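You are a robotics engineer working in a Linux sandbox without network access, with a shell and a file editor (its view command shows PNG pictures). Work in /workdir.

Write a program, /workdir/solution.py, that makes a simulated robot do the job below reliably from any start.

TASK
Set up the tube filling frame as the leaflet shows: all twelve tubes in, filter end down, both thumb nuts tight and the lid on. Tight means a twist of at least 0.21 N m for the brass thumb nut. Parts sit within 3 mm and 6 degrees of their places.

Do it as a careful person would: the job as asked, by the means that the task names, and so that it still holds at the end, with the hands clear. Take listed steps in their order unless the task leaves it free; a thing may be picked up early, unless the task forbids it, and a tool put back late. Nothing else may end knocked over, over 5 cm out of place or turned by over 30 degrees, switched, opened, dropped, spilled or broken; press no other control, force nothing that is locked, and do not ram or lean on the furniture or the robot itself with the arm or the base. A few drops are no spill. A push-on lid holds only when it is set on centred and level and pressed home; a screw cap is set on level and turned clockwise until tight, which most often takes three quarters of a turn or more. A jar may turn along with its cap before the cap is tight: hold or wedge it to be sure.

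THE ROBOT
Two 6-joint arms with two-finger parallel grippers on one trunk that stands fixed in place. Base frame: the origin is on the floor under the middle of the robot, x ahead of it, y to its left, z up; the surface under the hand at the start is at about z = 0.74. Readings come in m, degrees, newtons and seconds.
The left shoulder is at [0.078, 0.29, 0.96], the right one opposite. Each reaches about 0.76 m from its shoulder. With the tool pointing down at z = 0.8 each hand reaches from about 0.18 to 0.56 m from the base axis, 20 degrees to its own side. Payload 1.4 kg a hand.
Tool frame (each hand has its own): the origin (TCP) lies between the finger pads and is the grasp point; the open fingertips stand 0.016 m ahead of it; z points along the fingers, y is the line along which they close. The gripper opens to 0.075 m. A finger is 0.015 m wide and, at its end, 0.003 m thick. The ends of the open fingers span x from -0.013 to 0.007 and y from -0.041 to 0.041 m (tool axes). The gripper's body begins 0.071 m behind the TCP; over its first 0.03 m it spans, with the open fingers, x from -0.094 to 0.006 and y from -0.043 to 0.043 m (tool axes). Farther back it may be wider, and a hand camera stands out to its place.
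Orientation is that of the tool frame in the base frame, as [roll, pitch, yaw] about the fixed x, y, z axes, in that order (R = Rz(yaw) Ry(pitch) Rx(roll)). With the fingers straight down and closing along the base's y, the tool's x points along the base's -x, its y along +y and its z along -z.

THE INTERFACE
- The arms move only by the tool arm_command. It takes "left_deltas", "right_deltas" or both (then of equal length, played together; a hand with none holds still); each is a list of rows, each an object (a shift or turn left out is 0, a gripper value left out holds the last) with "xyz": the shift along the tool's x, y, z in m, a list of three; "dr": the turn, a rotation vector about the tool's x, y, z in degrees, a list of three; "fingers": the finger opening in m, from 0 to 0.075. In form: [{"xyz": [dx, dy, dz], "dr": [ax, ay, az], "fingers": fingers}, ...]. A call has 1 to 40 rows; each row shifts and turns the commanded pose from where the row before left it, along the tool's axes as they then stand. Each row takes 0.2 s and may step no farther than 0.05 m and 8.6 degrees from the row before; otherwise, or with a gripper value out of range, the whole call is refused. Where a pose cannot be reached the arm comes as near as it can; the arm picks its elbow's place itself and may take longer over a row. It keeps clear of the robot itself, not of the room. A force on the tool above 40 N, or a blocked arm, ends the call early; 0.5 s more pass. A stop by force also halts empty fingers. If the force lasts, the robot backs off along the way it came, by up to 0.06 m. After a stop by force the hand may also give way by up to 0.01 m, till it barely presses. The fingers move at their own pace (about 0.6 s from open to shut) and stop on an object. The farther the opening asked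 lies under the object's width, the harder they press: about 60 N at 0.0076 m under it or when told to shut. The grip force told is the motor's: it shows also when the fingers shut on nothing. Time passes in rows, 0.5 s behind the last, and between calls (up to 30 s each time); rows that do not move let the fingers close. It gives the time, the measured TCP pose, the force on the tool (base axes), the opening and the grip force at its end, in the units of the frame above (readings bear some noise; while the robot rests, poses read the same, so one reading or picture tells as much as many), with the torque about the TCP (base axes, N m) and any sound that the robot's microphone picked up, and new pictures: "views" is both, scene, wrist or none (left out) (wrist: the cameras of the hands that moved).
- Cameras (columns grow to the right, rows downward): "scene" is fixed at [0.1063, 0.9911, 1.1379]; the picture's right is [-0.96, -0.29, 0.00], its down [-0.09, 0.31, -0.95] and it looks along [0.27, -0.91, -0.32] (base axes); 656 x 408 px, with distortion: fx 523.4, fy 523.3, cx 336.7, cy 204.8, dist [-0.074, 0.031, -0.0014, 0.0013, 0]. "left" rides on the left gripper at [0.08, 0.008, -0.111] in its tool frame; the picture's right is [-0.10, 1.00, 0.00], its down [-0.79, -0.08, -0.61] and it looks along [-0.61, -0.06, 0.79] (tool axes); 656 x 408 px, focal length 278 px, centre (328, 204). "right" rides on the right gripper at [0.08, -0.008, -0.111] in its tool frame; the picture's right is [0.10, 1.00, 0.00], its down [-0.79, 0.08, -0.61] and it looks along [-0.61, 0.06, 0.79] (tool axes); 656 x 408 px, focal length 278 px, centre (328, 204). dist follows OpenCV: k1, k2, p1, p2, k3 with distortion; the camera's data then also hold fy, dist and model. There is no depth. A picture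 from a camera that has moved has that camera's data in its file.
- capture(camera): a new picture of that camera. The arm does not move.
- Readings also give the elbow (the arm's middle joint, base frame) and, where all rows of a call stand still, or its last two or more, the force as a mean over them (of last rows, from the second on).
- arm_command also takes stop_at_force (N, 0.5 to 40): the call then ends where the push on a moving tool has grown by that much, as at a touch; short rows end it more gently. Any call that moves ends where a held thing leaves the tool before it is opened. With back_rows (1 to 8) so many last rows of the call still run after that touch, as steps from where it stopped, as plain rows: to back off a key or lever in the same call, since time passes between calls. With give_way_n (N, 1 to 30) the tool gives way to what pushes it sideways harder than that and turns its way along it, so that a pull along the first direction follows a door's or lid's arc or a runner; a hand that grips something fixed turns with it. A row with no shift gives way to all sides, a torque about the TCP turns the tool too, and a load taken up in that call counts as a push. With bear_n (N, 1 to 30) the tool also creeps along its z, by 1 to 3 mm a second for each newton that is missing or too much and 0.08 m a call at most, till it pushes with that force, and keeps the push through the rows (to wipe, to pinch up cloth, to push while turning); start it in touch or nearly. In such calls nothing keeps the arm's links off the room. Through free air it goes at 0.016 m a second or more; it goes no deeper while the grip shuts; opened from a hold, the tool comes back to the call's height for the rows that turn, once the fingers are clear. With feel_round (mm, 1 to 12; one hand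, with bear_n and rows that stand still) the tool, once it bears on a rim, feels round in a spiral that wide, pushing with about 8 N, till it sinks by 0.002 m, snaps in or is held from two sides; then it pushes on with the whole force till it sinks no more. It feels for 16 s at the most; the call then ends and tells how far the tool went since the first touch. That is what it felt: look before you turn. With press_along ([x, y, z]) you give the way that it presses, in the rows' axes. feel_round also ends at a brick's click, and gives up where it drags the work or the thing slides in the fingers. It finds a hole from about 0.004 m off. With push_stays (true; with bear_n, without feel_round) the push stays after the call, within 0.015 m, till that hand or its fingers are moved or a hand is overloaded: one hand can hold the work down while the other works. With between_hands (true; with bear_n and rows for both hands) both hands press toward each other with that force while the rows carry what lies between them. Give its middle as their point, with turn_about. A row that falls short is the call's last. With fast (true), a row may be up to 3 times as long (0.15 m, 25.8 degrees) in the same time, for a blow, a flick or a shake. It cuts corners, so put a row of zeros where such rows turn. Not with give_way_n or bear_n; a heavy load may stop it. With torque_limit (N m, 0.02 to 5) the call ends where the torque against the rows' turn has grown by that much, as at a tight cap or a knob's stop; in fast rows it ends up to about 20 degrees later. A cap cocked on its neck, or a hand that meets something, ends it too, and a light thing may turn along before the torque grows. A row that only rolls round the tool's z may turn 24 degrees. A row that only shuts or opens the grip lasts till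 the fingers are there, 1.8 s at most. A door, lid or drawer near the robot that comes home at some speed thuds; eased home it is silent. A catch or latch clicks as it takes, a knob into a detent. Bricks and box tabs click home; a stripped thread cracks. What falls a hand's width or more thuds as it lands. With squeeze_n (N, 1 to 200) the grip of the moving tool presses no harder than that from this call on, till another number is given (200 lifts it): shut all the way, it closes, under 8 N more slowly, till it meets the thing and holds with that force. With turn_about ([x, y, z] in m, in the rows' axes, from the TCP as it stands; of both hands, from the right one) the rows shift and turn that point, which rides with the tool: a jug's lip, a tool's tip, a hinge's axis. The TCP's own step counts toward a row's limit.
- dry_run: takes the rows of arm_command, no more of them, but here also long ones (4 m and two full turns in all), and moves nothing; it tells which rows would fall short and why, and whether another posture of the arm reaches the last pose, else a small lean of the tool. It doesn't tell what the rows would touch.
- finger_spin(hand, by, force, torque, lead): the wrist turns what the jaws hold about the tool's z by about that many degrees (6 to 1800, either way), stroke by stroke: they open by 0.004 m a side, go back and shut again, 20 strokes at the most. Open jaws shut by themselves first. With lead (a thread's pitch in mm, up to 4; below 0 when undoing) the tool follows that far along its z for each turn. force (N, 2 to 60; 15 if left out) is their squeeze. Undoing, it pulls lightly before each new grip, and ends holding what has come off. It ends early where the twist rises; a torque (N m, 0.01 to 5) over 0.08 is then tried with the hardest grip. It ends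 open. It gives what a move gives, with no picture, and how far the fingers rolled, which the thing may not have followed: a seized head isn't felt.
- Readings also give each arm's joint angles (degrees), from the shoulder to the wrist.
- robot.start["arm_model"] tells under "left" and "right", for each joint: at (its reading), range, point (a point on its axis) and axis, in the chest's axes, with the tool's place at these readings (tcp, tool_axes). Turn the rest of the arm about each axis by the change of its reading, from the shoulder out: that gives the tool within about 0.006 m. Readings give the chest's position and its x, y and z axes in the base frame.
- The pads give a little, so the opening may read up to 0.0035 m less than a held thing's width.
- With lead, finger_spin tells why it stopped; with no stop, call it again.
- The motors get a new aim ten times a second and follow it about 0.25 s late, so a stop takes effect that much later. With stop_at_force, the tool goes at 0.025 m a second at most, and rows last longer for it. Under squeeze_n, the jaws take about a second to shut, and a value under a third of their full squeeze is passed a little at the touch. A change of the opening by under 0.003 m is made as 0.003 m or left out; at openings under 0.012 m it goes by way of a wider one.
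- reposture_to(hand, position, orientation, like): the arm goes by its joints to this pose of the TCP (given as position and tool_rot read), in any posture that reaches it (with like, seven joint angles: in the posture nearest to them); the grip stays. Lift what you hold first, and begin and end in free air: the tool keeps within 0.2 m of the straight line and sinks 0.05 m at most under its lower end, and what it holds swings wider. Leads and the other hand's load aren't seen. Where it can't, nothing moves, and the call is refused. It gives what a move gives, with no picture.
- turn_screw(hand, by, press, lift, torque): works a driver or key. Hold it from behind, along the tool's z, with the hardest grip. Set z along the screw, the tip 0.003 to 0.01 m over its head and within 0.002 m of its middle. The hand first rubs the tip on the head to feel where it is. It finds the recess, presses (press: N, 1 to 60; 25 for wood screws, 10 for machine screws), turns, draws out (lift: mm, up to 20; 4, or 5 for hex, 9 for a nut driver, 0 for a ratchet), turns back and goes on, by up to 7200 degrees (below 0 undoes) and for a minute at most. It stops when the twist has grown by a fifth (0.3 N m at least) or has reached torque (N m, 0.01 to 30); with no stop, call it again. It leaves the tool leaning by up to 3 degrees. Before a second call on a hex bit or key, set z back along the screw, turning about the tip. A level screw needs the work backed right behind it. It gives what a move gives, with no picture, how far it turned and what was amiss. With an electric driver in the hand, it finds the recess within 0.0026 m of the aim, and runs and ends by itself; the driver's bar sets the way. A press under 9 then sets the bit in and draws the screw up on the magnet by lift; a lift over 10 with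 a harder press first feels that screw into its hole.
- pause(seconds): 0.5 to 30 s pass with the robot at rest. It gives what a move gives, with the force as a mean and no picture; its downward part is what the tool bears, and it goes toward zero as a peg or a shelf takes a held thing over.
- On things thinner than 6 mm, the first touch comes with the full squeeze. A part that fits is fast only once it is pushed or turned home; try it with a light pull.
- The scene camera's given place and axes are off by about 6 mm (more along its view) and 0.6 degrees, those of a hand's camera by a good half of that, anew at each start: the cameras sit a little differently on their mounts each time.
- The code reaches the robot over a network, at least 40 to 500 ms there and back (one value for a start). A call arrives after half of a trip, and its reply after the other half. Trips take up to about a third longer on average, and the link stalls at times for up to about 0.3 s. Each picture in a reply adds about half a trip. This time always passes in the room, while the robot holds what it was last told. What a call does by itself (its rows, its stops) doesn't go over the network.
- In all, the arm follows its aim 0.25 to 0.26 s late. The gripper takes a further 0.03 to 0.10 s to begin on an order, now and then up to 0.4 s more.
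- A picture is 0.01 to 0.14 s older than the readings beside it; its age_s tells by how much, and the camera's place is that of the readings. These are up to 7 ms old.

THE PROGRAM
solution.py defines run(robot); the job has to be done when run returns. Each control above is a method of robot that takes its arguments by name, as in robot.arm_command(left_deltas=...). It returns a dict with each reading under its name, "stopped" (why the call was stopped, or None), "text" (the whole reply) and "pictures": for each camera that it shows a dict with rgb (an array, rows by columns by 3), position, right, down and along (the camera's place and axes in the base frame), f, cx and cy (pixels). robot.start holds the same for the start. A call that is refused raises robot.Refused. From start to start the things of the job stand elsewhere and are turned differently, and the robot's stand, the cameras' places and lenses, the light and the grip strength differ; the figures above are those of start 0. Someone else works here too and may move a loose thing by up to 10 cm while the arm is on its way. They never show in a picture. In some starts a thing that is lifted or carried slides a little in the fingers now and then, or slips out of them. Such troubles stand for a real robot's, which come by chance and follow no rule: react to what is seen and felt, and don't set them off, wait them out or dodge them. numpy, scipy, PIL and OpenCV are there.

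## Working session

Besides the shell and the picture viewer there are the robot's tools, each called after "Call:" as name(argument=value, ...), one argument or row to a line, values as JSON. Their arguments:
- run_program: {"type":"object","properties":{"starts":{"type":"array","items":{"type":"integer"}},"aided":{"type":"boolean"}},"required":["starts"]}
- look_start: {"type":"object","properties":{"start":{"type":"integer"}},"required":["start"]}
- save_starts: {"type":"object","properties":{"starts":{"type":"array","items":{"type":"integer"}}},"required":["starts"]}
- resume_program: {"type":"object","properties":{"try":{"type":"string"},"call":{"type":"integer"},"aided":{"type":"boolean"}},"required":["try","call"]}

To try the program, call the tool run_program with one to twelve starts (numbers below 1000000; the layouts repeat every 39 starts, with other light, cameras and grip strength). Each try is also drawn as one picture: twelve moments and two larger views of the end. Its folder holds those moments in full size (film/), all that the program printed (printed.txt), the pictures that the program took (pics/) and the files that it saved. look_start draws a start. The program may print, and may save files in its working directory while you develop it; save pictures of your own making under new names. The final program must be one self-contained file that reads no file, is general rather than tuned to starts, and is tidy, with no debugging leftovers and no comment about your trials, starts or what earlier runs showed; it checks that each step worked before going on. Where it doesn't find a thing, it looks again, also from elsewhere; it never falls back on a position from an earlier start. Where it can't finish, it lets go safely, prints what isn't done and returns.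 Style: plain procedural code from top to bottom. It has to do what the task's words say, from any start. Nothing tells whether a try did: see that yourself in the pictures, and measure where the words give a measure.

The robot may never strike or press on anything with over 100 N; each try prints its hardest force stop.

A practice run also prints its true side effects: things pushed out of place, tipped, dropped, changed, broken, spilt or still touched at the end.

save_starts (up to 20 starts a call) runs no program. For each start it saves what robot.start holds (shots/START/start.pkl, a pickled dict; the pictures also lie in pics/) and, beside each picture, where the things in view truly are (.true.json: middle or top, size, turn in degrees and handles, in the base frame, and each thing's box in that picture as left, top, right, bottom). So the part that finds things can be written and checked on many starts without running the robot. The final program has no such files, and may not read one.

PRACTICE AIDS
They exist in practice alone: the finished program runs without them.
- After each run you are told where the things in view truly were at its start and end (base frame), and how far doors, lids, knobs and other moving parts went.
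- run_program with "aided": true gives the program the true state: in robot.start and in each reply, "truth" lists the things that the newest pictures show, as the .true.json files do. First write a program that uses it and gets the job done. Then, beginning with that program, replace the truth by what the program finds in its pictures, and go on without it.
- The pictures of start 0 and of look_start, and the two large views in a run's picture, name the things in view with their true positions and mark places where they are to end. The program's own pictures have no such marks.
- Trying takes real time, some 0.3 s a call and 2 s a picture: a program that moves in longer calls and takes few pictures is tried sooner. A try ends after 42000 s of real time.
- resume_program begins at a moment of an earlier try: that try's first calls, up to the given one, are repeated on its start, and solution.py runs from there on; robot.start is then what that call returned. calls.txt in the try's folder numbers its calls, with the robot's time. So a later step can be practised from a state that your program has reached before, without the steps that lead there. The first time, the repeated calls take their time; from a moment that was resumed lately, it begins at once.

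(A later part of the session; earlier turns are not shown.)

```bash
cd /workdir; cat src/a_core.py
```

```text
"""Set up the tube filling frame: pad, block, twelve tubes, sleeves, tray, thumb nuts and lid.

Lengths are in mm, angles in radians, and z counts from the table top. One Kalman filter holds the errors of both
arms and the poses of all parts; every picture of a hand camera corrects it by the parts' edges.
"""
import itertools

import cv2
import numpy as np
from scipy.spatial.transform import Rotation

DEG = np.pi / 180
TABLE_HEIGHT = 740.0
SIDE = {"left": 1, "right": -1}
OTHER = {"left": "right", "right": "left"}
S = {}

# ---------------------------------------------------------------- rigid motions


def shift(x=0.0, y=0.0, z=0.0):
    x, y, z = np.broadcast_arrays(x, y, z)
    pose = np.tile(np.eye(4), x.shape + (1, 1))
    pose[..., 0, 3], pose[..., 1, 3], pose[..., 2, 3] = x, y, z
    return pose


def turn(axis, angle):
    pose = np.tile(np.eye(4), np.shape(angle) + (1, 1))
    i, j = (axis + 1) % 3, (axis + 2) % 3
    pose[..., i, i] = pose[..., j, j] = np.cos(angle)
    pose[..., j, i], pose[..., i, j] = np.sin(angle), -np.sin(angle)
    return pose


def flat(x, y, yaw=0.0):
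    return shift(x, y) @ turn(2, yaw)


def inverse(pose):
    result = pose.copy()
    result[..., :3, :3] = np.swapaxes(pose[..., :3, :3], -1, -2)
    result[..., :3, 3] = -(pose[..., None, :3, 3] @ pose[..., :3, :3])[..., 0, :]
    return result


def apply(pose, points):
    points = np.asarray(points, float)
    if points.ndim == 1:
        return pose[..., :3, :3] @ points + pose[..., :3, 3]
    return points @ np.swapaxes(pose[..., :3, :3], -1, -2) + pose[..., None, :3, 3]


def to_pose(step):
    pose = shift(*step[3:])
    pose[:3, :3] = cv2.Rodrigues(np.array(step[:3], float))[0]
    return pose


def to_step(pose):
    return np.r_[Rotation.from_matrix(pose[:3, :3]).as_rotvec(), pose[:3, 3]]


def adjoint(pose):
    matrix = np.zeros((6, 6))
    matrix[:3, :3] = matrix[3:, 3:] = pose[:3, :3]
    matrix[3:, :3] = np.cross(pose[:3, 3], pose[:3, :3].T).T
    return matrix


def length(vectors):
    return np.linalg.norm(vectors, axis=-1)


def unit(vectors):
    return vectors / (length(vectors)[..., None] + 1e-12)


def heading(pose):
    return np.arctan2(pose[..., 1, 0], pose[..., 0, 0])


def wrap(angle, period=2 * np.pi):
    return (angle + period / 2) % period - period / 2


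def spread(turns, shifts):
    """Six standard deviations from degrees and mm."""
    return np.r_[np.broadcast_to(turns, 3) * DEG, np.broadcast_to(shifts, 3)]


# ---------------------------------------------------------------- arms

SHOULDER = {hand: shift(60, 300 * side, 220) for hand, side in SIDE.items()}
LINKS = (shift(), shift(20), shift(0, 0, 264), shift(-60, 0, 245), shift(0, 0, 74), shift())
AXES = (2, 1, 1, 1, 0, 2)
WRIST_TO_TCP = shift(44, 0, 166.3)
JOINT_LOW = np.array([-125, -80, 27, -84, -84, -113]) * DEG
JOINT_HIGH = np.array([125, 112, 165, 84, 84, 113]) * DEG
LINK_MASSES = [(1, (0, 0, 130), 1.4), (2, (-50, 0, 120), 1.0), (3, (20, 0, 50), 0.45), (4, (0, 0, 30), 0.4),
               (5, (5, 0, 80), 0.65)]
OFFSET, SAG, STAND, MOUNT, PLAY = (slice(i, i + 6) for i in range(0, 30, 6))
ARM_SLOT = {"left": slice(0, 30), "right": slice(30, 60)}
PLAY_SPREAD = np.array([0.08, 0.07, 0.07, 0.14, 0.14, 0.22]) * DEG
ARM_MEAN = np.r_[np.array([0, 0.3, 0, 0, 0, 0, 0, 0.04, 0.04, 0.65, 0.9, 0.3, 0, -0.85, 0]) * DEG, np.zeros(15)]
ARM_SPREAD = np.r_[np.array([1, 0.6, 0.8, 3, 2, 3, 0.01, 0.04, 0.04, 0.3, 0.4, 0.3]) * DEG,
                   spread(0.3, (8, 5, 3)), spread(0.35, 4), PLAY_SPREAD]


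def link_frames(hand, joints):
    frames, pose = [], SHOULDER[hand]
    for i in range(6):
        pose = pose @ LINKS[i] @ turn(AXES[i], joints[..., i])
        frames.append(pose)
    return frames + [pose @ WRIST_TO_TCP]


def ideal_joints(hand, pose):
    """Joint angles of a faultless arm for tool poses. Out of reach, the elbow's angle falls on below its range."""
    wrist = inverse(SHOULDER[hand]) @ pose @ inverse(WRIST_TO_TCP)
    azimuth = np.arctan2(wrist[..., 1, 3], wrist[..., 0, 3])
    local = turn(2, -azimuth) @ wrist
    pitch = np.arctan2(local[..., 0, 2], local[..., 2, 2]) % (2 * np.pi)
    out, up = local[..., 0, 3] - 20 - 74 * np.sin(pitch), local[..., 2, 3] - 74 * np.cos(pitch)
    upper, fore = 264, np.hypot(60, 245)
    cosine = (out ** 2 + up ** 2 - upper ** 2 - fore ** 2) / (2 * upper * fore)
    bend = np.arccos(cosine.clip(-1, 1))
    shoulder = np.arctan2(out, up) - np.arctan2(fore * np.sin(bend), upper + fore * np.cos(bend))
    elbow = bend + np.arctan2(60, 245) - np.maximum(cosine - 1, 0)
    return np.stack([azimuth, shoulder, elbow, pitch - shoulder - elbow, -np.arcsin(local[..., 1, 2].clip(-1, 1)),
                     np.arctan2(local[..., 1, 0], local[..., 1, 1])], -1)


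def gravity_torques(hand, joints, masses):
    frames, torques = link_frames(hand, joints), np.zeros(6)
    origins, axes = np.array(frames)[:6, :3, 3], np.array(frames)[range(6), :3, AXES]
    for link, point, mass in masses:
        levers = apply(frames[link], point) - origins
        torques[:link + 1] += 0.00981 * mass * (levers[:, 0] * axes[:, 1] - levers[:, 1] * axes[:, 0])[:link + 1]
    return torques


def loads(hand):
    return [(6, S["pose"][name][:3, 3], MASS[kind(name)]) for name in children(hand)]


def weight_torques(hand, joints):
    return gravity_torques(hand, joints, LINK_MASSES + loads(hand))


def stand_error(hand):
    return SHOULDER[hand] @ to_pose(S["arms"][ARM_SLOT[hand]][STAND]) @ inverse(SHOULDER[hand])


def true_tool(hand, joints):
    """The tool's true pose at these joint readings, and how it depends on the filter's state."""
    errors, torques, stand = S["arms"][ARM_SLOT[hand]], weight_torques(hand, joints), stand_error(hand)
    frames = [stand @ f for f in link_frames(hand, joints + errors[OFFSET] + errors[SAG] * torques + errors[PLAY])]
    axes = np.array([frames[i][:3, AXES[i]] for i in range(6)])
    twists = np.c_[axes, np.cross([f[:3, 3] for f in frames[:6]], axes)].T
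    jacobian = np.zeros((6, len(S["cov"])))
    jacobian[:, ARM_SLOT[hand]] = np.c_[twists, twists * torques, adjoint(SHOULDER[hand]), np.zeros((6, 6)), twists]
    return frames[6], jacobian


def true_camera(view):
    hand = view["hand"]
    pose, jacobian = true_tool(hand, view["joints"])
    pose = pose @ S["mount"][hand] @ to_pose(S["arms"][ARM_SLOT[hand]][MOUNT])
    jacobian[:, ARM_SLOT[hand]][:, MOUNT] = adjoint(pose)
    return pose, jacobian


def tool(hand):
    return true_tool(hand, S["joints"][hand])[0]


def true_joints(hand, poses):
    return ideal_joints(hand, inverse(stand_error(hand)) @ poses)


def joint_room(hand, angles):
    """How far true joint angles lie inside their limits."""
    readings = angles - S["arms"][ARM_SLOT[hand]][OFFSET]
    return np.minimum(readings - JOINT_LOW, JOINT_HIGH - readings).min(-1)


def readings_at(hand, angles):
    errors = S["arms"][ARM_SLOT[hand]]
    joints = angles - errors[OFFSET] - errors[PLAY]
    return joints - errors[SAG] * weight_torques(hand, joints)


def joints_for(hand, pose):
    """The joint readings at which the tool truly has this pose."""
    return readings_at(hand, true_joints(hand, pose))


# ---------------------------------------------------------------- parts

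WOOD, BLUE, RED, BRASS, YELLOW, CORK, PALE, BLACK, LIGHT, ANY = range(10)
POSTS = (-112, 112)
POST_TOP = 151
BLOCK_HOLES = [(28 * i - 70, y) for i in range(6) for y in (-14, 14)]
RACK_HOLES = [(32 * i - 80, y) for i in range(6) for y in (-18, 18)]
# form, colour, x, y, half length or radius, half width, bottom and top; a plate shows only the outline of its top,
# and a rim only the long sides of that
SOLIDS = {
    "base": [("box", BLUE, 0, 0, 134.7, 39.4, 0.8, 14.5)] + [("rod", ANY, x, 0, 4, 4, 15, 149.6) for x in POSTS],
    "pad": [("box", RED, 0, 0, 128, 28, 0.5, 8)],
    "block": [("box", PALE, 0, 0, 128, 28, 0.6, 30)],
    "rack": [("box", ANY, 0, 0, 100, 37, 0, 29.5)],
    "tube": [("rod", PALE, 0, 0, 4, 4, 30, 100), ("rod", CORK, 0, 0, 4, 4, 0, 30)],
    "sleeve": [("rod", BLACK, 0, 0, 11, 11, 0.3, 71)],
    "tray": [("plate", PALE, 0, 0, 128, 28, 0, 9), ("rim", PALE, 0, 0, 88, 28, 9, 23.5)],
    "nut": [("rod", BRASS, 0, 0, 14.25, 14.25, 16, 27), ("rod", BRASS, 0, 0, 9, 9, 0, 16)],
    "lid": [("plate", YELLOW, 0, 0, 88, 28, 0, 10), ("rod", BLACK, 0, 0, 9.9, 9.9, 10, 29.3)],
}
# x, y, radius and height of the holes' mouths
HOLES = {
    "pad": [(x, 0, 4.6, 7.5) for x in POSTS],
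    "block": [(x, 0, 4.4, 29) for x in POSTS] + [(x, y, 4.3, 28.9) for x, y in BLOCK_HOLES],
    "sleeve": [(0, 0, 4.6, 71)],
    "tray": [(x, 0, 4.2, 9) for x in POSTS],
    "nut": [(0, 0, 4.5, 27)],
}
MASS = {"base": 0, "pad": 0.13, "block": 0.45, "tube": 0, "sleeve": 0.03, "tray": 0.35, "nut": 0.06, "lid": 0.06}
TUBES = [f"tube {i + 1}" for i in range(12)]
SLEEVES, NUTS = ["sleeve 1", "sleeve 2"], ["nut 1", "nut 2"]
PARTS = ["base", "pad", "lid", "block", "tray", "rack"] + NUTS + SLEEVES + TUBES
PART_SLOT = {name: slice(60 + 6 * i, 66 + 6 * i) for i, name in enumerate(PARTS)}
LONG_PARTS = ("pad", "block", "tray")


def kind(name):
    return name.split()[0]


def children(parent):
    return [name for name, holder in S["parent"].items() if holder == parent]


def family(name):
    return [name] + [member for child in children(name) for member in family(child)]


def where(name):
    """A part's pose in the room. Each pose is kept relative to what carries the part."""
    if name is None:
        return np.eye(4)
    if name in SIDE:
        return tool(name)
    return where(S["parent"][name]) @ S["pose"][name]


def where_with_jacobian(name):
    if name is None:
        return np.eye(4), np.zeros((6, len(S["cov"])))
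    if name in SIDE:
        return true_tool(name, S["joints"][name])
    pose, jacobian = where_with_jacobian(S["parent"][name])
    pose = pose @ S["pose"][name]
    jacobian[:, PART_SLOT[name]] = adjoint(pose)
    return pose, jacobian


def loosen(name, deviations, frame=None):
    """Add doubt to a part's pose, given about the axes of a frame in the room (by default level, at the part)."""
    pose = where(name)
    if frame is None:
        frame = flat(pose[0, 3], pose[1, 3], heading(pose)) @ shift(0, 0, pose[2, 3])
    factor = adjoint(inverse(pose) @ frame) * deviations
    S["cov"][PART_SLOT[name], PART_SLOT[name]] += factor @ factor.T


def set_pose(name, parent, pose, deviations, frame=None):
    S["parent"][name], S["pose"][name] = parent, inverse(where(parent)) @ pose
    S["cov"][PART_SLOT[name]] = S["cov"][:, PART_SLOT[name]] = 0
    loosen(name, deviations, frame)


def on_table(degrees, distance):
    return spread((0.05, 0.05, degrees), (distance, distance, 0.2))


def correct(change):
    S["arms"] += change[:60]
    for name in S["pose"]:
        S["pose"][name] = S["pose"][name] @ to_pose(change[PART_SLOT[name]])


def age_filter(hand, travel, amount=1):
    """The play in the joints changes when the arm moves."""
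    keep = np.exp(-travel / (12 * DEG))
    slot = np.arange(60)[ARM_SLOT[hand]]
    play, offset = slot[PLAY], slot[OFFSET]
    S["arms"][play] *= keep
    S["cov"][play] *= keep
    S["cov"][:, play] *= keep
    S["cov"][play, play] += (1 - keep ** 2) * (amount * PLAY_SPREAD) ** 2
    S["cov"][offset, offset] += (1 - keep ** 2) * (0.2 * PLAY_SPREAD) ** 2


def note_readings(reply):
    S["reply"] = reply
    for hand in SIDE:
        pose = shift(*(1000 * np.array(reply[hand + "_position"]) - (0, 0, TABLE_HEIGHT)))
        pose[:3, :3] = Rotation.from_euler("xyz", reply[hand + "_tool_rot"], degrees=True).as_matrix()
        joints = ideal_joints(hand, pose)
        if hand in S["joints"]:
            travel = length(joints - S["joints"][hand])
            age_filter(hand, travel + min(10 * travel, 1.5 * DEG))
        S["joints"][hand], S["opening"][hand] = joints, 1000 * reply[hand + "_opening"]


def begin(robot):
    S.clear()
    S.update(robot=robot, arms=np.tile(ARM_MEAN, 2), parent={}, pose={}, joints={}, opening={}, mount={}, fits={},
             cov=np.diag(np.r_[ARM_SPREAD, ARM_SPREAD, np.zeros(6 * len(PARTS))] ** 2),
             wood={hand: np.array([0.19, 0.29, 5.0]) for hand in SIDE})
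    note_readings(robot.start)
    S.update(aim=dict(S["joints"]), slack={hand: np.zeros(6) for hand in SIDE}, inland=None, doubted=set(), last={},
             bias={hand: np.zeros(6) for hand in SIDE}, random=np.random.default_rng(0))
    for hand in SIDE:
        picture = robot.start["pictures"][hand]
        camera = shift(*(1000 * np.array(picture["position"]) - (0, 0, TABLE_HEIGHT)))
        camera[:3, :3] = Rotation.from_matrix(np.array([picture[k] for k in ("right", "down", "along")]).T).as_matrix()
        S["mount"][hand] = inverse(link_frames(hand, S["joints"][hand])[6]) @ camera
```

```bash
cd /workdir; cat src/b_see.py
```

```text
# ---------------------------------------------------------------- shapes of the hand and the arm

# z, front edge, back edge and thickness of a finger
FINGER = np.array([(16, 7, -5, 1.4), (-12, 8, -32, 5.9), (-20, 8, -40, 8.7), (-38, 8, -60, 16.2), (-52, 8, -94, 21.9),
                   (-64, 8, -94, 25)])
# opposite corners of the body, its motor, the wrist, the camera's stalk and the camera
HAND_BOXES = (((-96, -45, -85), (6, 45, -62)), ((-94, -22, -107), (-73, 22, -85)), ((-73, -29, -150), (-15, 29, -85)),
              ((-15, -18, -130), (76, 18, -114)), ((76, -20, -132), (100, 20, -108)))
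# link, centre and radius of balls that cover the arm up to the wrist
ARM_BALLS = ([(1, (0, 0, z), 50) for z in (90, 180, 264)] + [(2, (-60, 0, z), 42) for z in (20, 75, 130, 185)]
             + [(3, (0, 0, 0), 42), (3, (0, 0, 74), 38), (3, (-40, 0, 74), 36), (3, (-70, 0, 74), 36)])


def corners(low, high):
    return np.array(list(itertools.product(*zip(low, high))), float)


def hand_pieces(opening):
    """The corners of the hand's convex pieces in the tool frame."""
    pieces = [corners(*box) for box in HAND_BOXES]
    for side, i in itertools.product((-1, 1), range(len(FINGER) - 1)):
        pieces.append(np.array([(x, side * (opening / 2 + y), z) for z, front, back, thickness in FINGER[i:i + 2]
                                for x in (front, back) for y in (0, thickness)]))
    return np.array(pieces)


def arm_balls(hand, angles):
    frames = link_frames(hand, angles)
    return np.stack([apply(frames[link], centre) for link, centre, _ in ARM_BALLS], -2)


# ---------------------------------------------------------------- pictures


def ramp(values, low, high):
    return np.clip((values - low) / (high - low), 0, 1)


def colour_maps(hand, rgb):
    """How well each pixel fits each colour, judged against the wood of the table."""
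    logs = np.log(cv2.GaussianBlur(rgb, (0, 0), 0.7) + 8)
    tones = np.stack([logs[..., 0] - logs[..., 1], logs[..., 1] - logs[..., 2], logs[..., 1]], -1)
    few = tones[::3, ::3].reshape(-1, 3)
    for window in (0.11, 0.07, 0.05):
        wood = (abs(few[:, :2] - S["wood"][hand][:2]).max(1) < window) & (few[:, 2] > 4.2)
        if wood.mean() > 0.03:
            S["wood"][hand] = np.median(few[wood], 0)
    red, yellow, light = np.moveaxis(tones - S["wood"][hand].astype(np.float32), -1, 0)
    blue, cold = ramp(-yellow, 0.38, 0.5), ramp(-red - yellow, 0.16, 0.34)
    glare = ramp(yellow - red, 0.04, 0.16) * ramp(light, 0.2, 0.35)
    brass = np.maximum(ramp(yellow, 0.16, 0.42), glare)
    return np.array([ramp(np.hypot(red, 0.75 * yellow), 0.17, 0.09) * ramp(light, -1.0, -0.7), blue,
                     ramp(red - yellow, 0.25, 0.55), brass, brass * ramp(light, -0.3, 0.05),
                     ramp(red + yellow, 0.1, 0.5), cold * (1 - blue) * ramp(light, -0.65, -0.3),
                     ramp(-light, 0.3, 0.7) * (1 - blue) * ramp(red, 0.25, 0.1), ramp(light, -1.2, 0.8),
                     np.zeros_like(red)], np.float32)


def project(view, points):
    """Pixels of points given in the camera's frame."""
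    return view["focal"] * points[..., :2] / np.maximum(points[..., 2:], 5) + view["centre"]


def robot_mask(view):
    """The pixels that the robot hides, and the picture's border."""
    mask = np.ones(view["rgb"].shape[:2], np.uint8)
    mask[4:-4, 4:-4] = 0
    to_camera = inverse(true_camera(view)[0])
    for hand in SIDE:
        pieces = apply(to_camera @ tool(hand), hand_pieces(S["opening"][hand]))
        for piece in pieces[pieces[..., 2].min(1) > 15]:
            outline = cv2.convexHull(project(view, piece).round().astype(np.int32))
            cv2.fillConvexPoly(mask, outline, 1)
            cv2.polylines(mask, [outline], True, 1, 7)
    other = OTHER[view["hand"]]
    for centre, (_, _, radius) in zip(apply(to_camera, arm_balls(other, S["joints"][other])), ARM_BALLS):
        if centre[2] > 2 * radius:
            cv2.circle(mask, project(view, centre).astype(int), int(view["focal"] * radius / centre[2]), 1, -1)
    return mask > 0


def make_view(hand, picture):
    rgb = picture["rgb"].astype(np.float32)
    view = dict(hand=hand, joints=S["joints"][hand], rgb=rgb, maps=colour_maps(hand, rgb), focal=picture["f"],
                centre=np.array([picture["cx"], picture["cy"]]) - 0.5)
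    view["mask"] = robot_mask(view)
    note_camera(view)
    return view


def note_camera(view):
    view["camera"], view["play"] = true_camera(view)[0], S["arms"][ARM_SLOT[view["hand"]]][PLAY].copy()


def pixel_index(view, pixels):
    rows, columns = view["mask"].shape
    return (pixels[..., 1] + 0.5).astype(int).clip(0, rows - 1), (pixels[..., 0] + 0.5).astype(int).clip(0, columns - 1)


def edge_table(part):
    """Rows of point, tangent, the two faces' normals, outward direction, colour, solid, edge number and spacing."""
    rows, up, number = [], np.array([0.0, 0, 1]), itertools.count()

    def add(points, tangent, first, second, outward, colour, solid):
        columns = [np.broadcast_to(v, points.shape) for v in (points, tangent, first, second, outward)]
        tail = (colour, solid, next(number), length(points[1] - points[0]))
        rows.append(np.c_[np.hstack(columns), np.tile(tail, (len(points), 1))])

    def circle(count):
        angles = np.arange(count) * 2 * np.pi / count
        return np.c_[np.cos(angles), np.sin(angles), np.zeros(count)]

    for solid, (form, colour, x, y, half_x, half_y, bottom, top) in enumerate(SOLIDS[part]):
        centre, half = np.array([x, y, (bottom + top) / 2]), np.array([half_x, half_y, (top - bottom) / 2])
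        if form == "rod":
            rim = circle(28 if half_x > 6 else 16)
            for end in (up, -up):
                add(centre + (rim + end) * half, np.cross(up, rim), end, rim, end + rim, colour, solid)
            continue
        for axis, a, b in itertools.product(range(3), (-1, 1), (-1, 1)):
            along, first, second = np.eye(3)[axis], a * np.eye(3)[(axis + 1) % 3], b * np.eye(3)[(axis + 2) % 3]
            count = int(half[axis] / 2.8)
            if count > 1 and (form == "box" or (first + second)[2] > 0) and (form != "rim" or axis == 0):
                steps = (np.arange(count)[:, None] + 0.5) * 2 / count - 1
                faces = (first, second, first + second) if form == "box" else (up, 0, first + second - up)
                add(centre + (first + second + steps * along) * half, along, *faces, colour, solid)
    for x, y, radius, z in HOLES.get(part, ()):
        add((x, y, z) + radius * circle(16), np.cross(up, circle(16)), up, 0, -circle(16), LIGHT, 0)
    return np.vstack(rows)


def face_table(part):
    """Ten planes round each solid, a little wider than it is."""
    angles = np.arange(8) * np.pi / 4
    normals = np.r_[np.c_[np.cos(angles), np.sin(angles), np.zeros(8)], [(0, 0, 1), (0, 0, -1)]]
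    offsets = []
    for form, _, x, y, half_x, half_y, bottom, top in SOLIDS[part]:
        width = np.full(8, half_x) if form == "rod" else abs(normals[:8, :2]) @ (half_x, half_y)
        offsets.append(np.r_[width + 1.2 + normals[:8, :2] @ (x, y), top, -bottom])
    return normals, np.array(offsets)


EDGES = {part: edge_table(part) for part in SOLIDS}
FACES = {part: face_table(part) for part in SOLIDS}


def occluders(camera):
    """The faces of all solids in the camera's frame, and whose they are."""
    normals, offsets, owners = [np.zeros((0, 10, 3))], [np.zeros((0, 10))], []
    for name in S["pose"]:
        pose = inverse(camera) @ where(name)
        turned, distances = FACES[kind(name)][0] @ pose[:3, :3].T, FACES[kind(name)][1]
        normals.append(np.broadcast_to(turned, distances.shape + (3,)))
        offsets.append(distances + turned @ pose[:3, 3])
        owners += [10 * PARTS.index(name) + solid for solid in range(len(distances))]
    return np.concatenate(normals), np.concatenate(offsets), np.array(owners, int)


def hidden(blockers, points, owners):
    normals, offsets, others = blockers
    slopes = normals @ points.T
    crossings = offsets[..., None] / np.where(abs(slopes) < 1e-9, 1e-9, slopes)
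    enter = np.where(slopes < 0, crossings, 0).max(1)
    leave = np.where(slopes > 0, crossings, np.inf).min(1)
    return ((enter < leave) & (enter < 1 - 1.5 / length(points)) & (others[:, None] != owners)).any(0)


def edge_rows(name, eye):
    """The rows of the edge table that show from a point, and the flanks of round solids; for a hand, its fingers."""
    if name in SIDE:
        zs = np.arange(10.0, -50, -1.5)
        ys = S["opening"][name] / 2 + np.interp(-zs, -FINGER[:, 0], FINGER[:, 3])
        return np.array([(8, side * y, z, 0, side * rise, -1.5, *[0, side, 0] * 3, BLACK, 0, side * (9 - z // 20), 1.5)
                         for y, z, rise in zip(ys, zs, np.gradient(ys)) for side in (-1, 1)])
    table = EDGES[kind(name)]
    rays = unit(eye - table[:, :3])
    rows = [table[((rays * table[:, 6:9]).sum(1) > 0.08) != ((rays * table[:, 9:12]).sum(1) > 0.08)]]
    for solid, (form, colour, x, y, radius, _, bottom, top) in enumerate(SOLIDS[kind(name)]):
        offset = eye[:2] - (x, y)
        if form == "rod" and length(offset) > radius + 25:
            zs = np.arange(bottom + 3, top - 1, 4)
            for side in (-1, 1):
                angle = np.arctan2(offset[1], offset[0]) + side * np.arccos(radius / length(offset))
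                out = (np.cos(angle), np.sin(angle), 0)
                row = np.tile((x + radius * out[0], y + radius * out[1], 0, 0, 0, 1, *out * 3, colour, solid,
                               40 + 2 * solid + (side > 0), 0), (len(zs), 1))
                row[:, 2], row[:, 18] = zs, 4 * np.cos(np.arctan2(eye[2] - zs, length(offset)))
                rows.append(row)
    return np.vstack(rows)


def outline(view, name, pose, blockers):
    """The visible edge points of a part whose pose is given in the camera's frame."""
    eye = inverse(pose)[:3, 3]
    table = edge_rows(name, eye)
    points = apply(pose, table[:, :3])
    if name not in SIDE:
        seen = (points[:, 2] > 45) & ~view["mask"][pixel_index(view, project(view, points))]
        seen[seen] = ~hidden(blockers, points[seen], 10 * PARTS.index(name) + table[seen, 16])
        table, points = table[seen], points[seen]
    planes = np.cross(table[:, 3:6], table[:, :3] - eye)
    planes *= np.sign((planes * table[:, 12:15]).sum(1))[:, None]
    normals = planes @ pose[:2, :3].T
    scale = view["focal"] / points[:, 2]
    slopes = planes * (scale / (length(normals) + 1e-9))[:, None]
    return dict(local=table[:, :3], points=points, pixels=project(view, points), normals=unit(normals), scale=scale,
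                slopes=np.c_[np.cross(table[:, :3], slopes), slopes], colour=table[:, 15].astype(int),
                edge=table[:, 17].astype(int), weight=np.minimum(1, table[:, 18] * scale / 3))


def sample(image, pixels):
    pixels = pixels.astype(np.float32)
    return cv2.remap(image, pixels[..., 0], pixels[..., 1], cv2.INTER_CUBIC, borderMode=cv2.BORDER_REPLICATE)


def find_edges(view, line, reach):
    """How far along its normal each edge point has a step from its colour, and whether it has one."""
    steps = np.arange(-reach - 2, reach + 2.01, 0.5)
    pixels = line["pixels"][:, None] + steps[:, None] * line["normals"][:, None]
    along = line["normals"][:, None, ::-1] * (-0.8, 0.8)
    profile = np.mean([sample(view["rgb"], pixels + k * along) for k in (-1, 0, 1)], 0).clip(0, 255)
    linear = (profile / 255) ** 2.2
    slope = length(linear[:, 4:-2] - linear[:, 2:-4])
    contrast = length(profile[:, 6:-2] - profile[:, 2:-6])
    colour = view["maps"][(line["colour"][:, None], *pixel_index(view, pixels))]
    fall = np.where(line["colour"][:, None] == ANY, 0.3, colour[:, :-8] - colour[:, 8:])
    peak = (slope[:, 1:-1] >= slope[:, 2:]) & (slope[:, 1:-1] > slope[:, :-2]) & (contrast > 10) & (fall > 0.05)
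    score = peak * np.minimum(contrast, 60) * np.minimum(fall, 0.5) * np.exp(-(steps[4:-4] / reach) ** 2)
    rows, best = np.arange(len(score)), score.argmax(1)
    before, middle, after = (slope[rows, best + k] for k in range(3))
    offsets = steps[4:-4][best] + 0.25 * (before - after) / np.minimum(before - 2 * middle + after, -1e-9)
    found = score.max(1) > 0
    return np.where(found, offsets, 0), found


def relative(view, name):
    """A part's pose in the camera's frame, and how that depends on the filter's state."""
    camera, camera_jacobian = true_camera(view)
    pose, jacobian = where_with_jacobian(name)
    return inverse(camera) @ pose, adjoint(inverse(pose)) @ (jacobian - camera_jacobian)


def coarse_step(view, lines, pose, covariance):
    """The likely shift of a part that lays its outlines best on its colours."""
    line = {key: np.concatenate([each[key] for each in lines]) for key in ("points", "normals", "colour")}
    chosen = np.flatnonzero(line["colour"] != ANY)
    chosen = chosen[::max(1, len(chosen) // 110)]
    if len(chosen) < 6:
        return np.zeros(6)
    points, normals, colour = (line[key][chosen] for key in ("points", "normals", "colour"))
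    local = apply(inverse(pose), points)
    motions = np.array([np.cross(axis, local) for axis in np.eye(3)] + [axis + 0 * local for axis in np.eye(3)])
    values, vectors = np.linalg.eigh(covariance)
    factor = vectors * np.sqrt(np.maximum(values, 0))
    motions = (factor.T @ (motions @ pose[:3, :3].T).reshape(6, -1)).astype(np.float32)
    random = np.random.default_rng(0)
    tries = np.r_[np.zeros((1, 6)), random.normal(size=(1500, 6)) * 1.2]
    for width in (0.5, 0.35, 0.22, 0.14, 0.09, 0.05, 0.03):
        pixels = project(view, points + (tries.astype(np.float32) @ motions).reshape(len(tries), -1, 3))
        inside, outside = (view["maps"][(colour, *pixel_index(view, pixels + k * normals))] for k in (-1.6, 1.6))
        score = np.where(colour == LIGHT, 0.3 + 1.5 * (inside - outside), inside * (1 - 0.7 * outside))
        score = np.where(view["mask"][pixel_index(view, pixels)], 0.35, score).mean(1) - 0.004 * (tries ** 2).sum(1)
        best = tries[np.argsort(-score)[:12]]
        tries = np.r_[best, np.repeat(best, 25, 0) + random.normal(size=(300, 6)) * width]
    return factor @ best[0]


def match(view, name, pose, covariance, step, blockers, reaches):
    """Lay a part's edges on those in the picture. Gives its shift, what that tells, and the share that fits."""
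    for reach in reaches:
        line = outline(view, name, pose @ to_pose(step), blockers)
        if line["weight"].sum() < 5:
            return step, None, 0.0
        offsets, found = find_edges(view, line, reach)
        found &= (line["colour"] != ANY) | (reach < 5)
        slopes, errors, start = line["slopes"], offsets, step
        members = line["edge"] == np.unique(line["edge"])[:, None]
        firmness = 1 / (0.2 ** 2 + (0.15 * line["scale"].mean()) ** 2)
        for tolerance in (reach / 2, reach / 3, reach / 4):
            weights = found * line["weight"] / 0.4 ** 2 / (1 + (errors / tolerance) ** 2) ** 2
            sums = (members * weights) @ slopes
            weighted = slopes.T * weights - (sums.T / (members @ weights + firmness)) @ (members * weights)
            information = weighted @ slopes
            step = covariance @ np.linalg.solve(np.eye(6) + information @ covariance,
                                                weighted @ (offsets + slopes @ start))
            errors = offsets - slopes @ (step - start)
    weights = line["weight"] * np.where(line["colour"] == ANY, 0.5, 1)
    return step, information, weights @ (found & (abs(errors) < 1.0)) / weights.sum()


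def fit(view, name, needed=0.6, search=False):
    """Correct the filter by one part in one picture. Gives the share of its edges that fit, None if it is hidden."""
    camera = true_camera(view)[0]
    pose, jacobian = relative(view, name)
    covariance = jacobian @ S["cov"] @ jacobian.T
    blockers = occluders(camera)
    line = outline(view, name, pose, blockers)
    if line["weight"].sum() < 7:
        return None
    step, reaches = np.zeros(6), (3.5, 2.5, 2)
    if name in SIDE:
        reaches = (18, 12, 7, 4, 2.5)
    elif search or np.percentile(((line["slopes"] @ covariance) * line["slopes"]).sum(1), 80) > 1.6 ** 2:
        lines = [outline(view, each, inverse(camera) @ where(each), blockers) for each in family(name)]
        step, reaches = coarse_step(view, lines, pose, covariance), (6, 5, 4, 3, 2)
        blockers = occluders(camera @ pose @ inverse(pose @ to_pose(step)))
    step, information, share = match(view, name, pose, covariance, step, blockers, reaches)
    precision = np.linalg.inv(covariance + 1e-12 * np.eye(6))
    if share < needed or step @ precision @ step > 40:
        return min(share, needed - 0.01)
    cross = S["cov"] @ jacobian.T
    shrink(cross, covariance, information)
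    goal = pose @ to_pose(step)
    for _ in range(1 if length(step[3:]) < 2 else 3):
        correct(cross @ precision @ to_step(inverse(relative(view, name)[0]) @ goal))
    S["fits"][id(view), name] = (goal, information, precision @ step)
    return share


def shrink(cross, covariance, information):
    S["cov"] -= cross @ np.linalg.solve(np.eye(6) + information @ covariance, information) @ cross.T
    S["cov"] = (S["cov"] + S["cov"].T) / 2


def revisit(view):
    """Give the filter the play that the arm had in an earlier picture."""
    age_filter(view["hand"], np.inf)
    S["arms"][ARM_SLOT[view["hand"]]][PLAY] = view["play"]


def solve_afresh(views, prior, play):
    """Run the filter anew over the fits made so far, about its present estimate, to rid it of early mistakes."""
    S["cov"][:] = 0
    S["cov"][:60, :60] = prior["cov"][:60, :60]
    for name in children(None):
        pose = where(name)
        set_pose(name, None, flat(pose[0, 3], pose[1, 3], heading(pose)), on_table(10, 30))
        for child in children(name):
            loosen(child, spread((0.3, 0.3, 1), 0.3))
    change = np.r_[prior["arms"] - S["arms"], np.zeros(6 * len(PARTS))]
    for view in views:
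        slot = np.arange(60)[ARM_SLOT[view["hand"]]][PLAY]
        S["arms"][slot] = change[slot] = S["cov"][slot] = S["cov"][:, slot] = 0
        S["cov"][slot, slot] = (play * PLAY_SPREAD) ** 2
        for name in PARTS:
            if (id(view), name) in S["fits"]:
                goal, information, pull = S["fits"][id(view), name]
                pose, jacobian = relative(view, name)
                cross = S["cov"] @ jacobian.T
                miss = pull + information @ (to_step(inverse(pose) @ goal) - jacobian @ change)
                change += cross @ np.linalg.solve(np.eye(6) + information @ jacobian @ cross, miss)
                shrink(cross, jacobian @ cross, information)
    correct(change)


def remember():
    return {key: S[key].copy() for key in ("arms", "cov", "pose", "parent", "fits")}


def probes(name, rest):
    """Points on a resting part's colour, and points round it (x, y, outward x and y, near and far height)."""
    _, colour, x, y, half_x, half_y, bottom, top = SOLIDS[kind(name)][0]
    box = apply(rest, corners((x - half_x, y - half_y, bottom), (x + half_x, y + half_y, top)))
    (x, y, _), half, top = box.mean(0), np.ptp(box, axis=0) / 2, box[:, 2].max()
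    xs, ys = (np.linspace(-1, 1, 2 + int(h / 12)) * max(0.62 * h, h - 6) if h > 5 else [0] for h in half[:2])
    inside = [(x + u, y + v, top - 1) for u in xs for v in ys]
    if half[2] > 20:
        inside += [(x, y, z) for z in np.linspace(5, top - 12, 6)]
    around = [(x + u, y + k * (half[1] + 7), 0, k, 0, top) for u in xs for k in (-1, 1)]
    around += [(x + k * (half[0] + 7), y + v, k, 0, 0, top) for v in ys for k in (-1, 1)]
    return colour, np.array(inside), np.array(around)


def tube_probes(places, gaps):
    return (PALE, np.array([(x, y, z) for x, y in places for z in (45, 70, 98)]),
            np.array([(x, y, 0, 0, 60, 60) for x, y in gaps]))


def known_pixels(view, skip):
    """The pixels that the robot or parts other than these hide."""
    mask = view["mask"].astype(np.uint8)
    to_camera = inverse(true_camera(view)[0])
    for name in S["pose"]:
        for _, _, x, y, half_x, half_y, bottom, top in SOLIDS[kind(name)] if name not in skip else ():
            box = corners((x - half_x, y - half_y, bottom), (x + half_x, y + half_y, top))
            box = apply(to_camera @ where(name), box)
            if box[:, 2].min() > 20:
                hull = cv2.convexHull(project(view, box).round().astype(np.int32))
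                cv2.fillConvexPoly(mask, hull, 1)
                cv2.polylines(mask, [hull], True, 1, 2)
    return mask > 0


def colour_score(views, masks, tries, colour, inside, around, wood_share=0.0):
    """How well parts at these places (x, y, yaw) agree with the colours of the pictures."""
    poses, sums = flat(*tries.T).astype(np.float32), np.zeros((4, len(tries)))
    backs = inverse(poses)
    for view, mask in zip(views, masks):
        seen_from = inverse(view["camera"]).astype(np.float32) @ poses
        facing = ((apply(backs, view["camera"][:3, 3])[:, None, :2] - around[:, :2]) * around[:, 2:4]).sum(2) > 0
        ring = np.dstack([np.tile(around[:, :2], (len(tries), 1, 1)), np.where(facing, around[:, 4], around[:, 5])])
        on, off = (pixel_index(view, project(view, apply(seen_from, points))) for points in (inside, ring))
        clear = (1 - view["maps"][colour][off]) * (1 - wood_share + wood_share * view["maps"][WOOD][off])
        weight = np.minimum(1, 400 / length(seen_from[:, :3, 3])) ** 3
        sums += weight * np.array([(view["maps"][colour][on] * ~mask[on]).mean(1), (~mask[on]).mean(1),
                                   (clear * ~mask[off]).mean(1), (~mask[off]).mean(1)])
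    return sums[0] / (sums[1] + 0.4 * np.maximum(1 - sums[1], 0.3)) * (sums[2] + 0.06) / (sums[3] + 0.1)


def candidates(views, name, rest, near, radius):
    """Likely poses of a part on the table by its colour, best first. The rack is known by its tubes."""
    if name == "rack":
        places = np.array([S["pose"][tube][:2, 3] for tube in children(name)])
        pattern = tube_probes(places, [(x, y) for x in (-112, -96, -64, -32, 0, 32, 64, 96, 112) for y in (-18, 18)])
    else:
        pattern = probes(name, rest) + (0.6,)
    masks, spots = [known_pixels(view, family(name)) for view in views], []
    for view, mask in zip(views, masks):
        camera, (rows, columns) = view["camera"], np.nonzero((view["maps"][pattern[0]] > 0.6) & ~mask)
        rays = np.c_[(np.c_[columns, rows] - view["centre"]) / view["focal"], np.ones(len(rows))] @ camera[:3, :3].T
        hits = camera[:2, 3] + rays[:, :2] * (camera[2, 3] - pattern[1][:, 2].mean()) / np.maximum(-rays[:, 2:], 1e-3)
        spots.append(hits[(length(hits - near) < radius) & (length(hits - camera[:2, 3]) < 2.2 * camera[2, 3])])
    spots = np.vstack(spots)
    if S["inland"] is not None:
        spots = spots[S["inland"][cells(spots)] > (0 if name == "rack" else -35)]
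    spots = np.unique((spots / 4).round() @ (1, 1j)) * 4
    if len(spots) < 4:
        return []
    random = np.random.default_rng(0)
    spots = np.c_[spots.real, spots.imag, np.zeros(len(spots))]
    if name == "rack":
        single = tube_probes([(0, 0)], [(-11, 0), (11, 0), (0, -11), (0, 11)])
        spots = spots[np.argsort(-colour_score(views, masks, spots, *single))[:80]]
    tries = spots[random.integers(len(spots), size=8000)] + random.uniform(-np.pi, np.pi, (8000, 1)) * (0, 0, 1)
    if name == "rack":
        tries[:, :2] = (flat(*tries.T) @ shift(*-places[random.integers(len(places), size=8000)].T))[:, :2, 3]
    for width in (12, 8, 5, 3, 2, 1, 0):
        score = colour_score(views, masks, tries, *pattern)
        order, best = np.argsort(-score), []
        while len(order) and len(best) < 8:
            best.append(order[0])
            order = order[length(tries[order, :2] - tries[order[0], :2]) > 25]
        result = [flat(*tries[i]) @ rest for i in best if score[i] > max(0.35, 0.8 * score.max())]
        noise = random.normal(size=(60 * len(best), 3)) * (width, width, width / 70)
        tries = np.r_[tries[best], np.repeat(tries[best], 60, 0) + noise]
    return result[:3]


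def detect(views, name, rest=np.eye(4), near=(520, 50), radius=720):
    """Search pictures for a part that rests on the table, and take it into the filter."""
    best = (0, remember())
    if name == "rack" and name not in S["pose"]:
        set_pose(name, None, flat(-2000, 0), on_table(1, 1))
        for tube, (x, y) in zip(TUBES, RACK_HOLES):
            set_pose(tube, name, where(name) @ shift(x, y, 6), spread((0.3, 0.3, 1), 0.3))
    prepared = remember()
    for pose in candidates(views, name, rest, near, radius):
        set_pose(name, None, pose, on_table(3, 6))
        nearest = sorted(views, key=lambda view: length(view["camera"][:3, 3] - pose[:3, 3]))
        shares = []
        for view in nearest:
            if len(views) > 1:
                revisit(view)
            shares += [fit(view, member, 0.45 if member == "rack" else 0.62) for member in family(name)]
        share = np.mean([each for each in shares if each is not None] or [0])
        if share > max(best[0], 0.78 if len(views) == 1 and name != "rack" else 0.55):
            best = (share, remember())
        S.update({key: value.copy() for key, value in prepared.items()})
    S.update(best[1])
    return best[0]
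```

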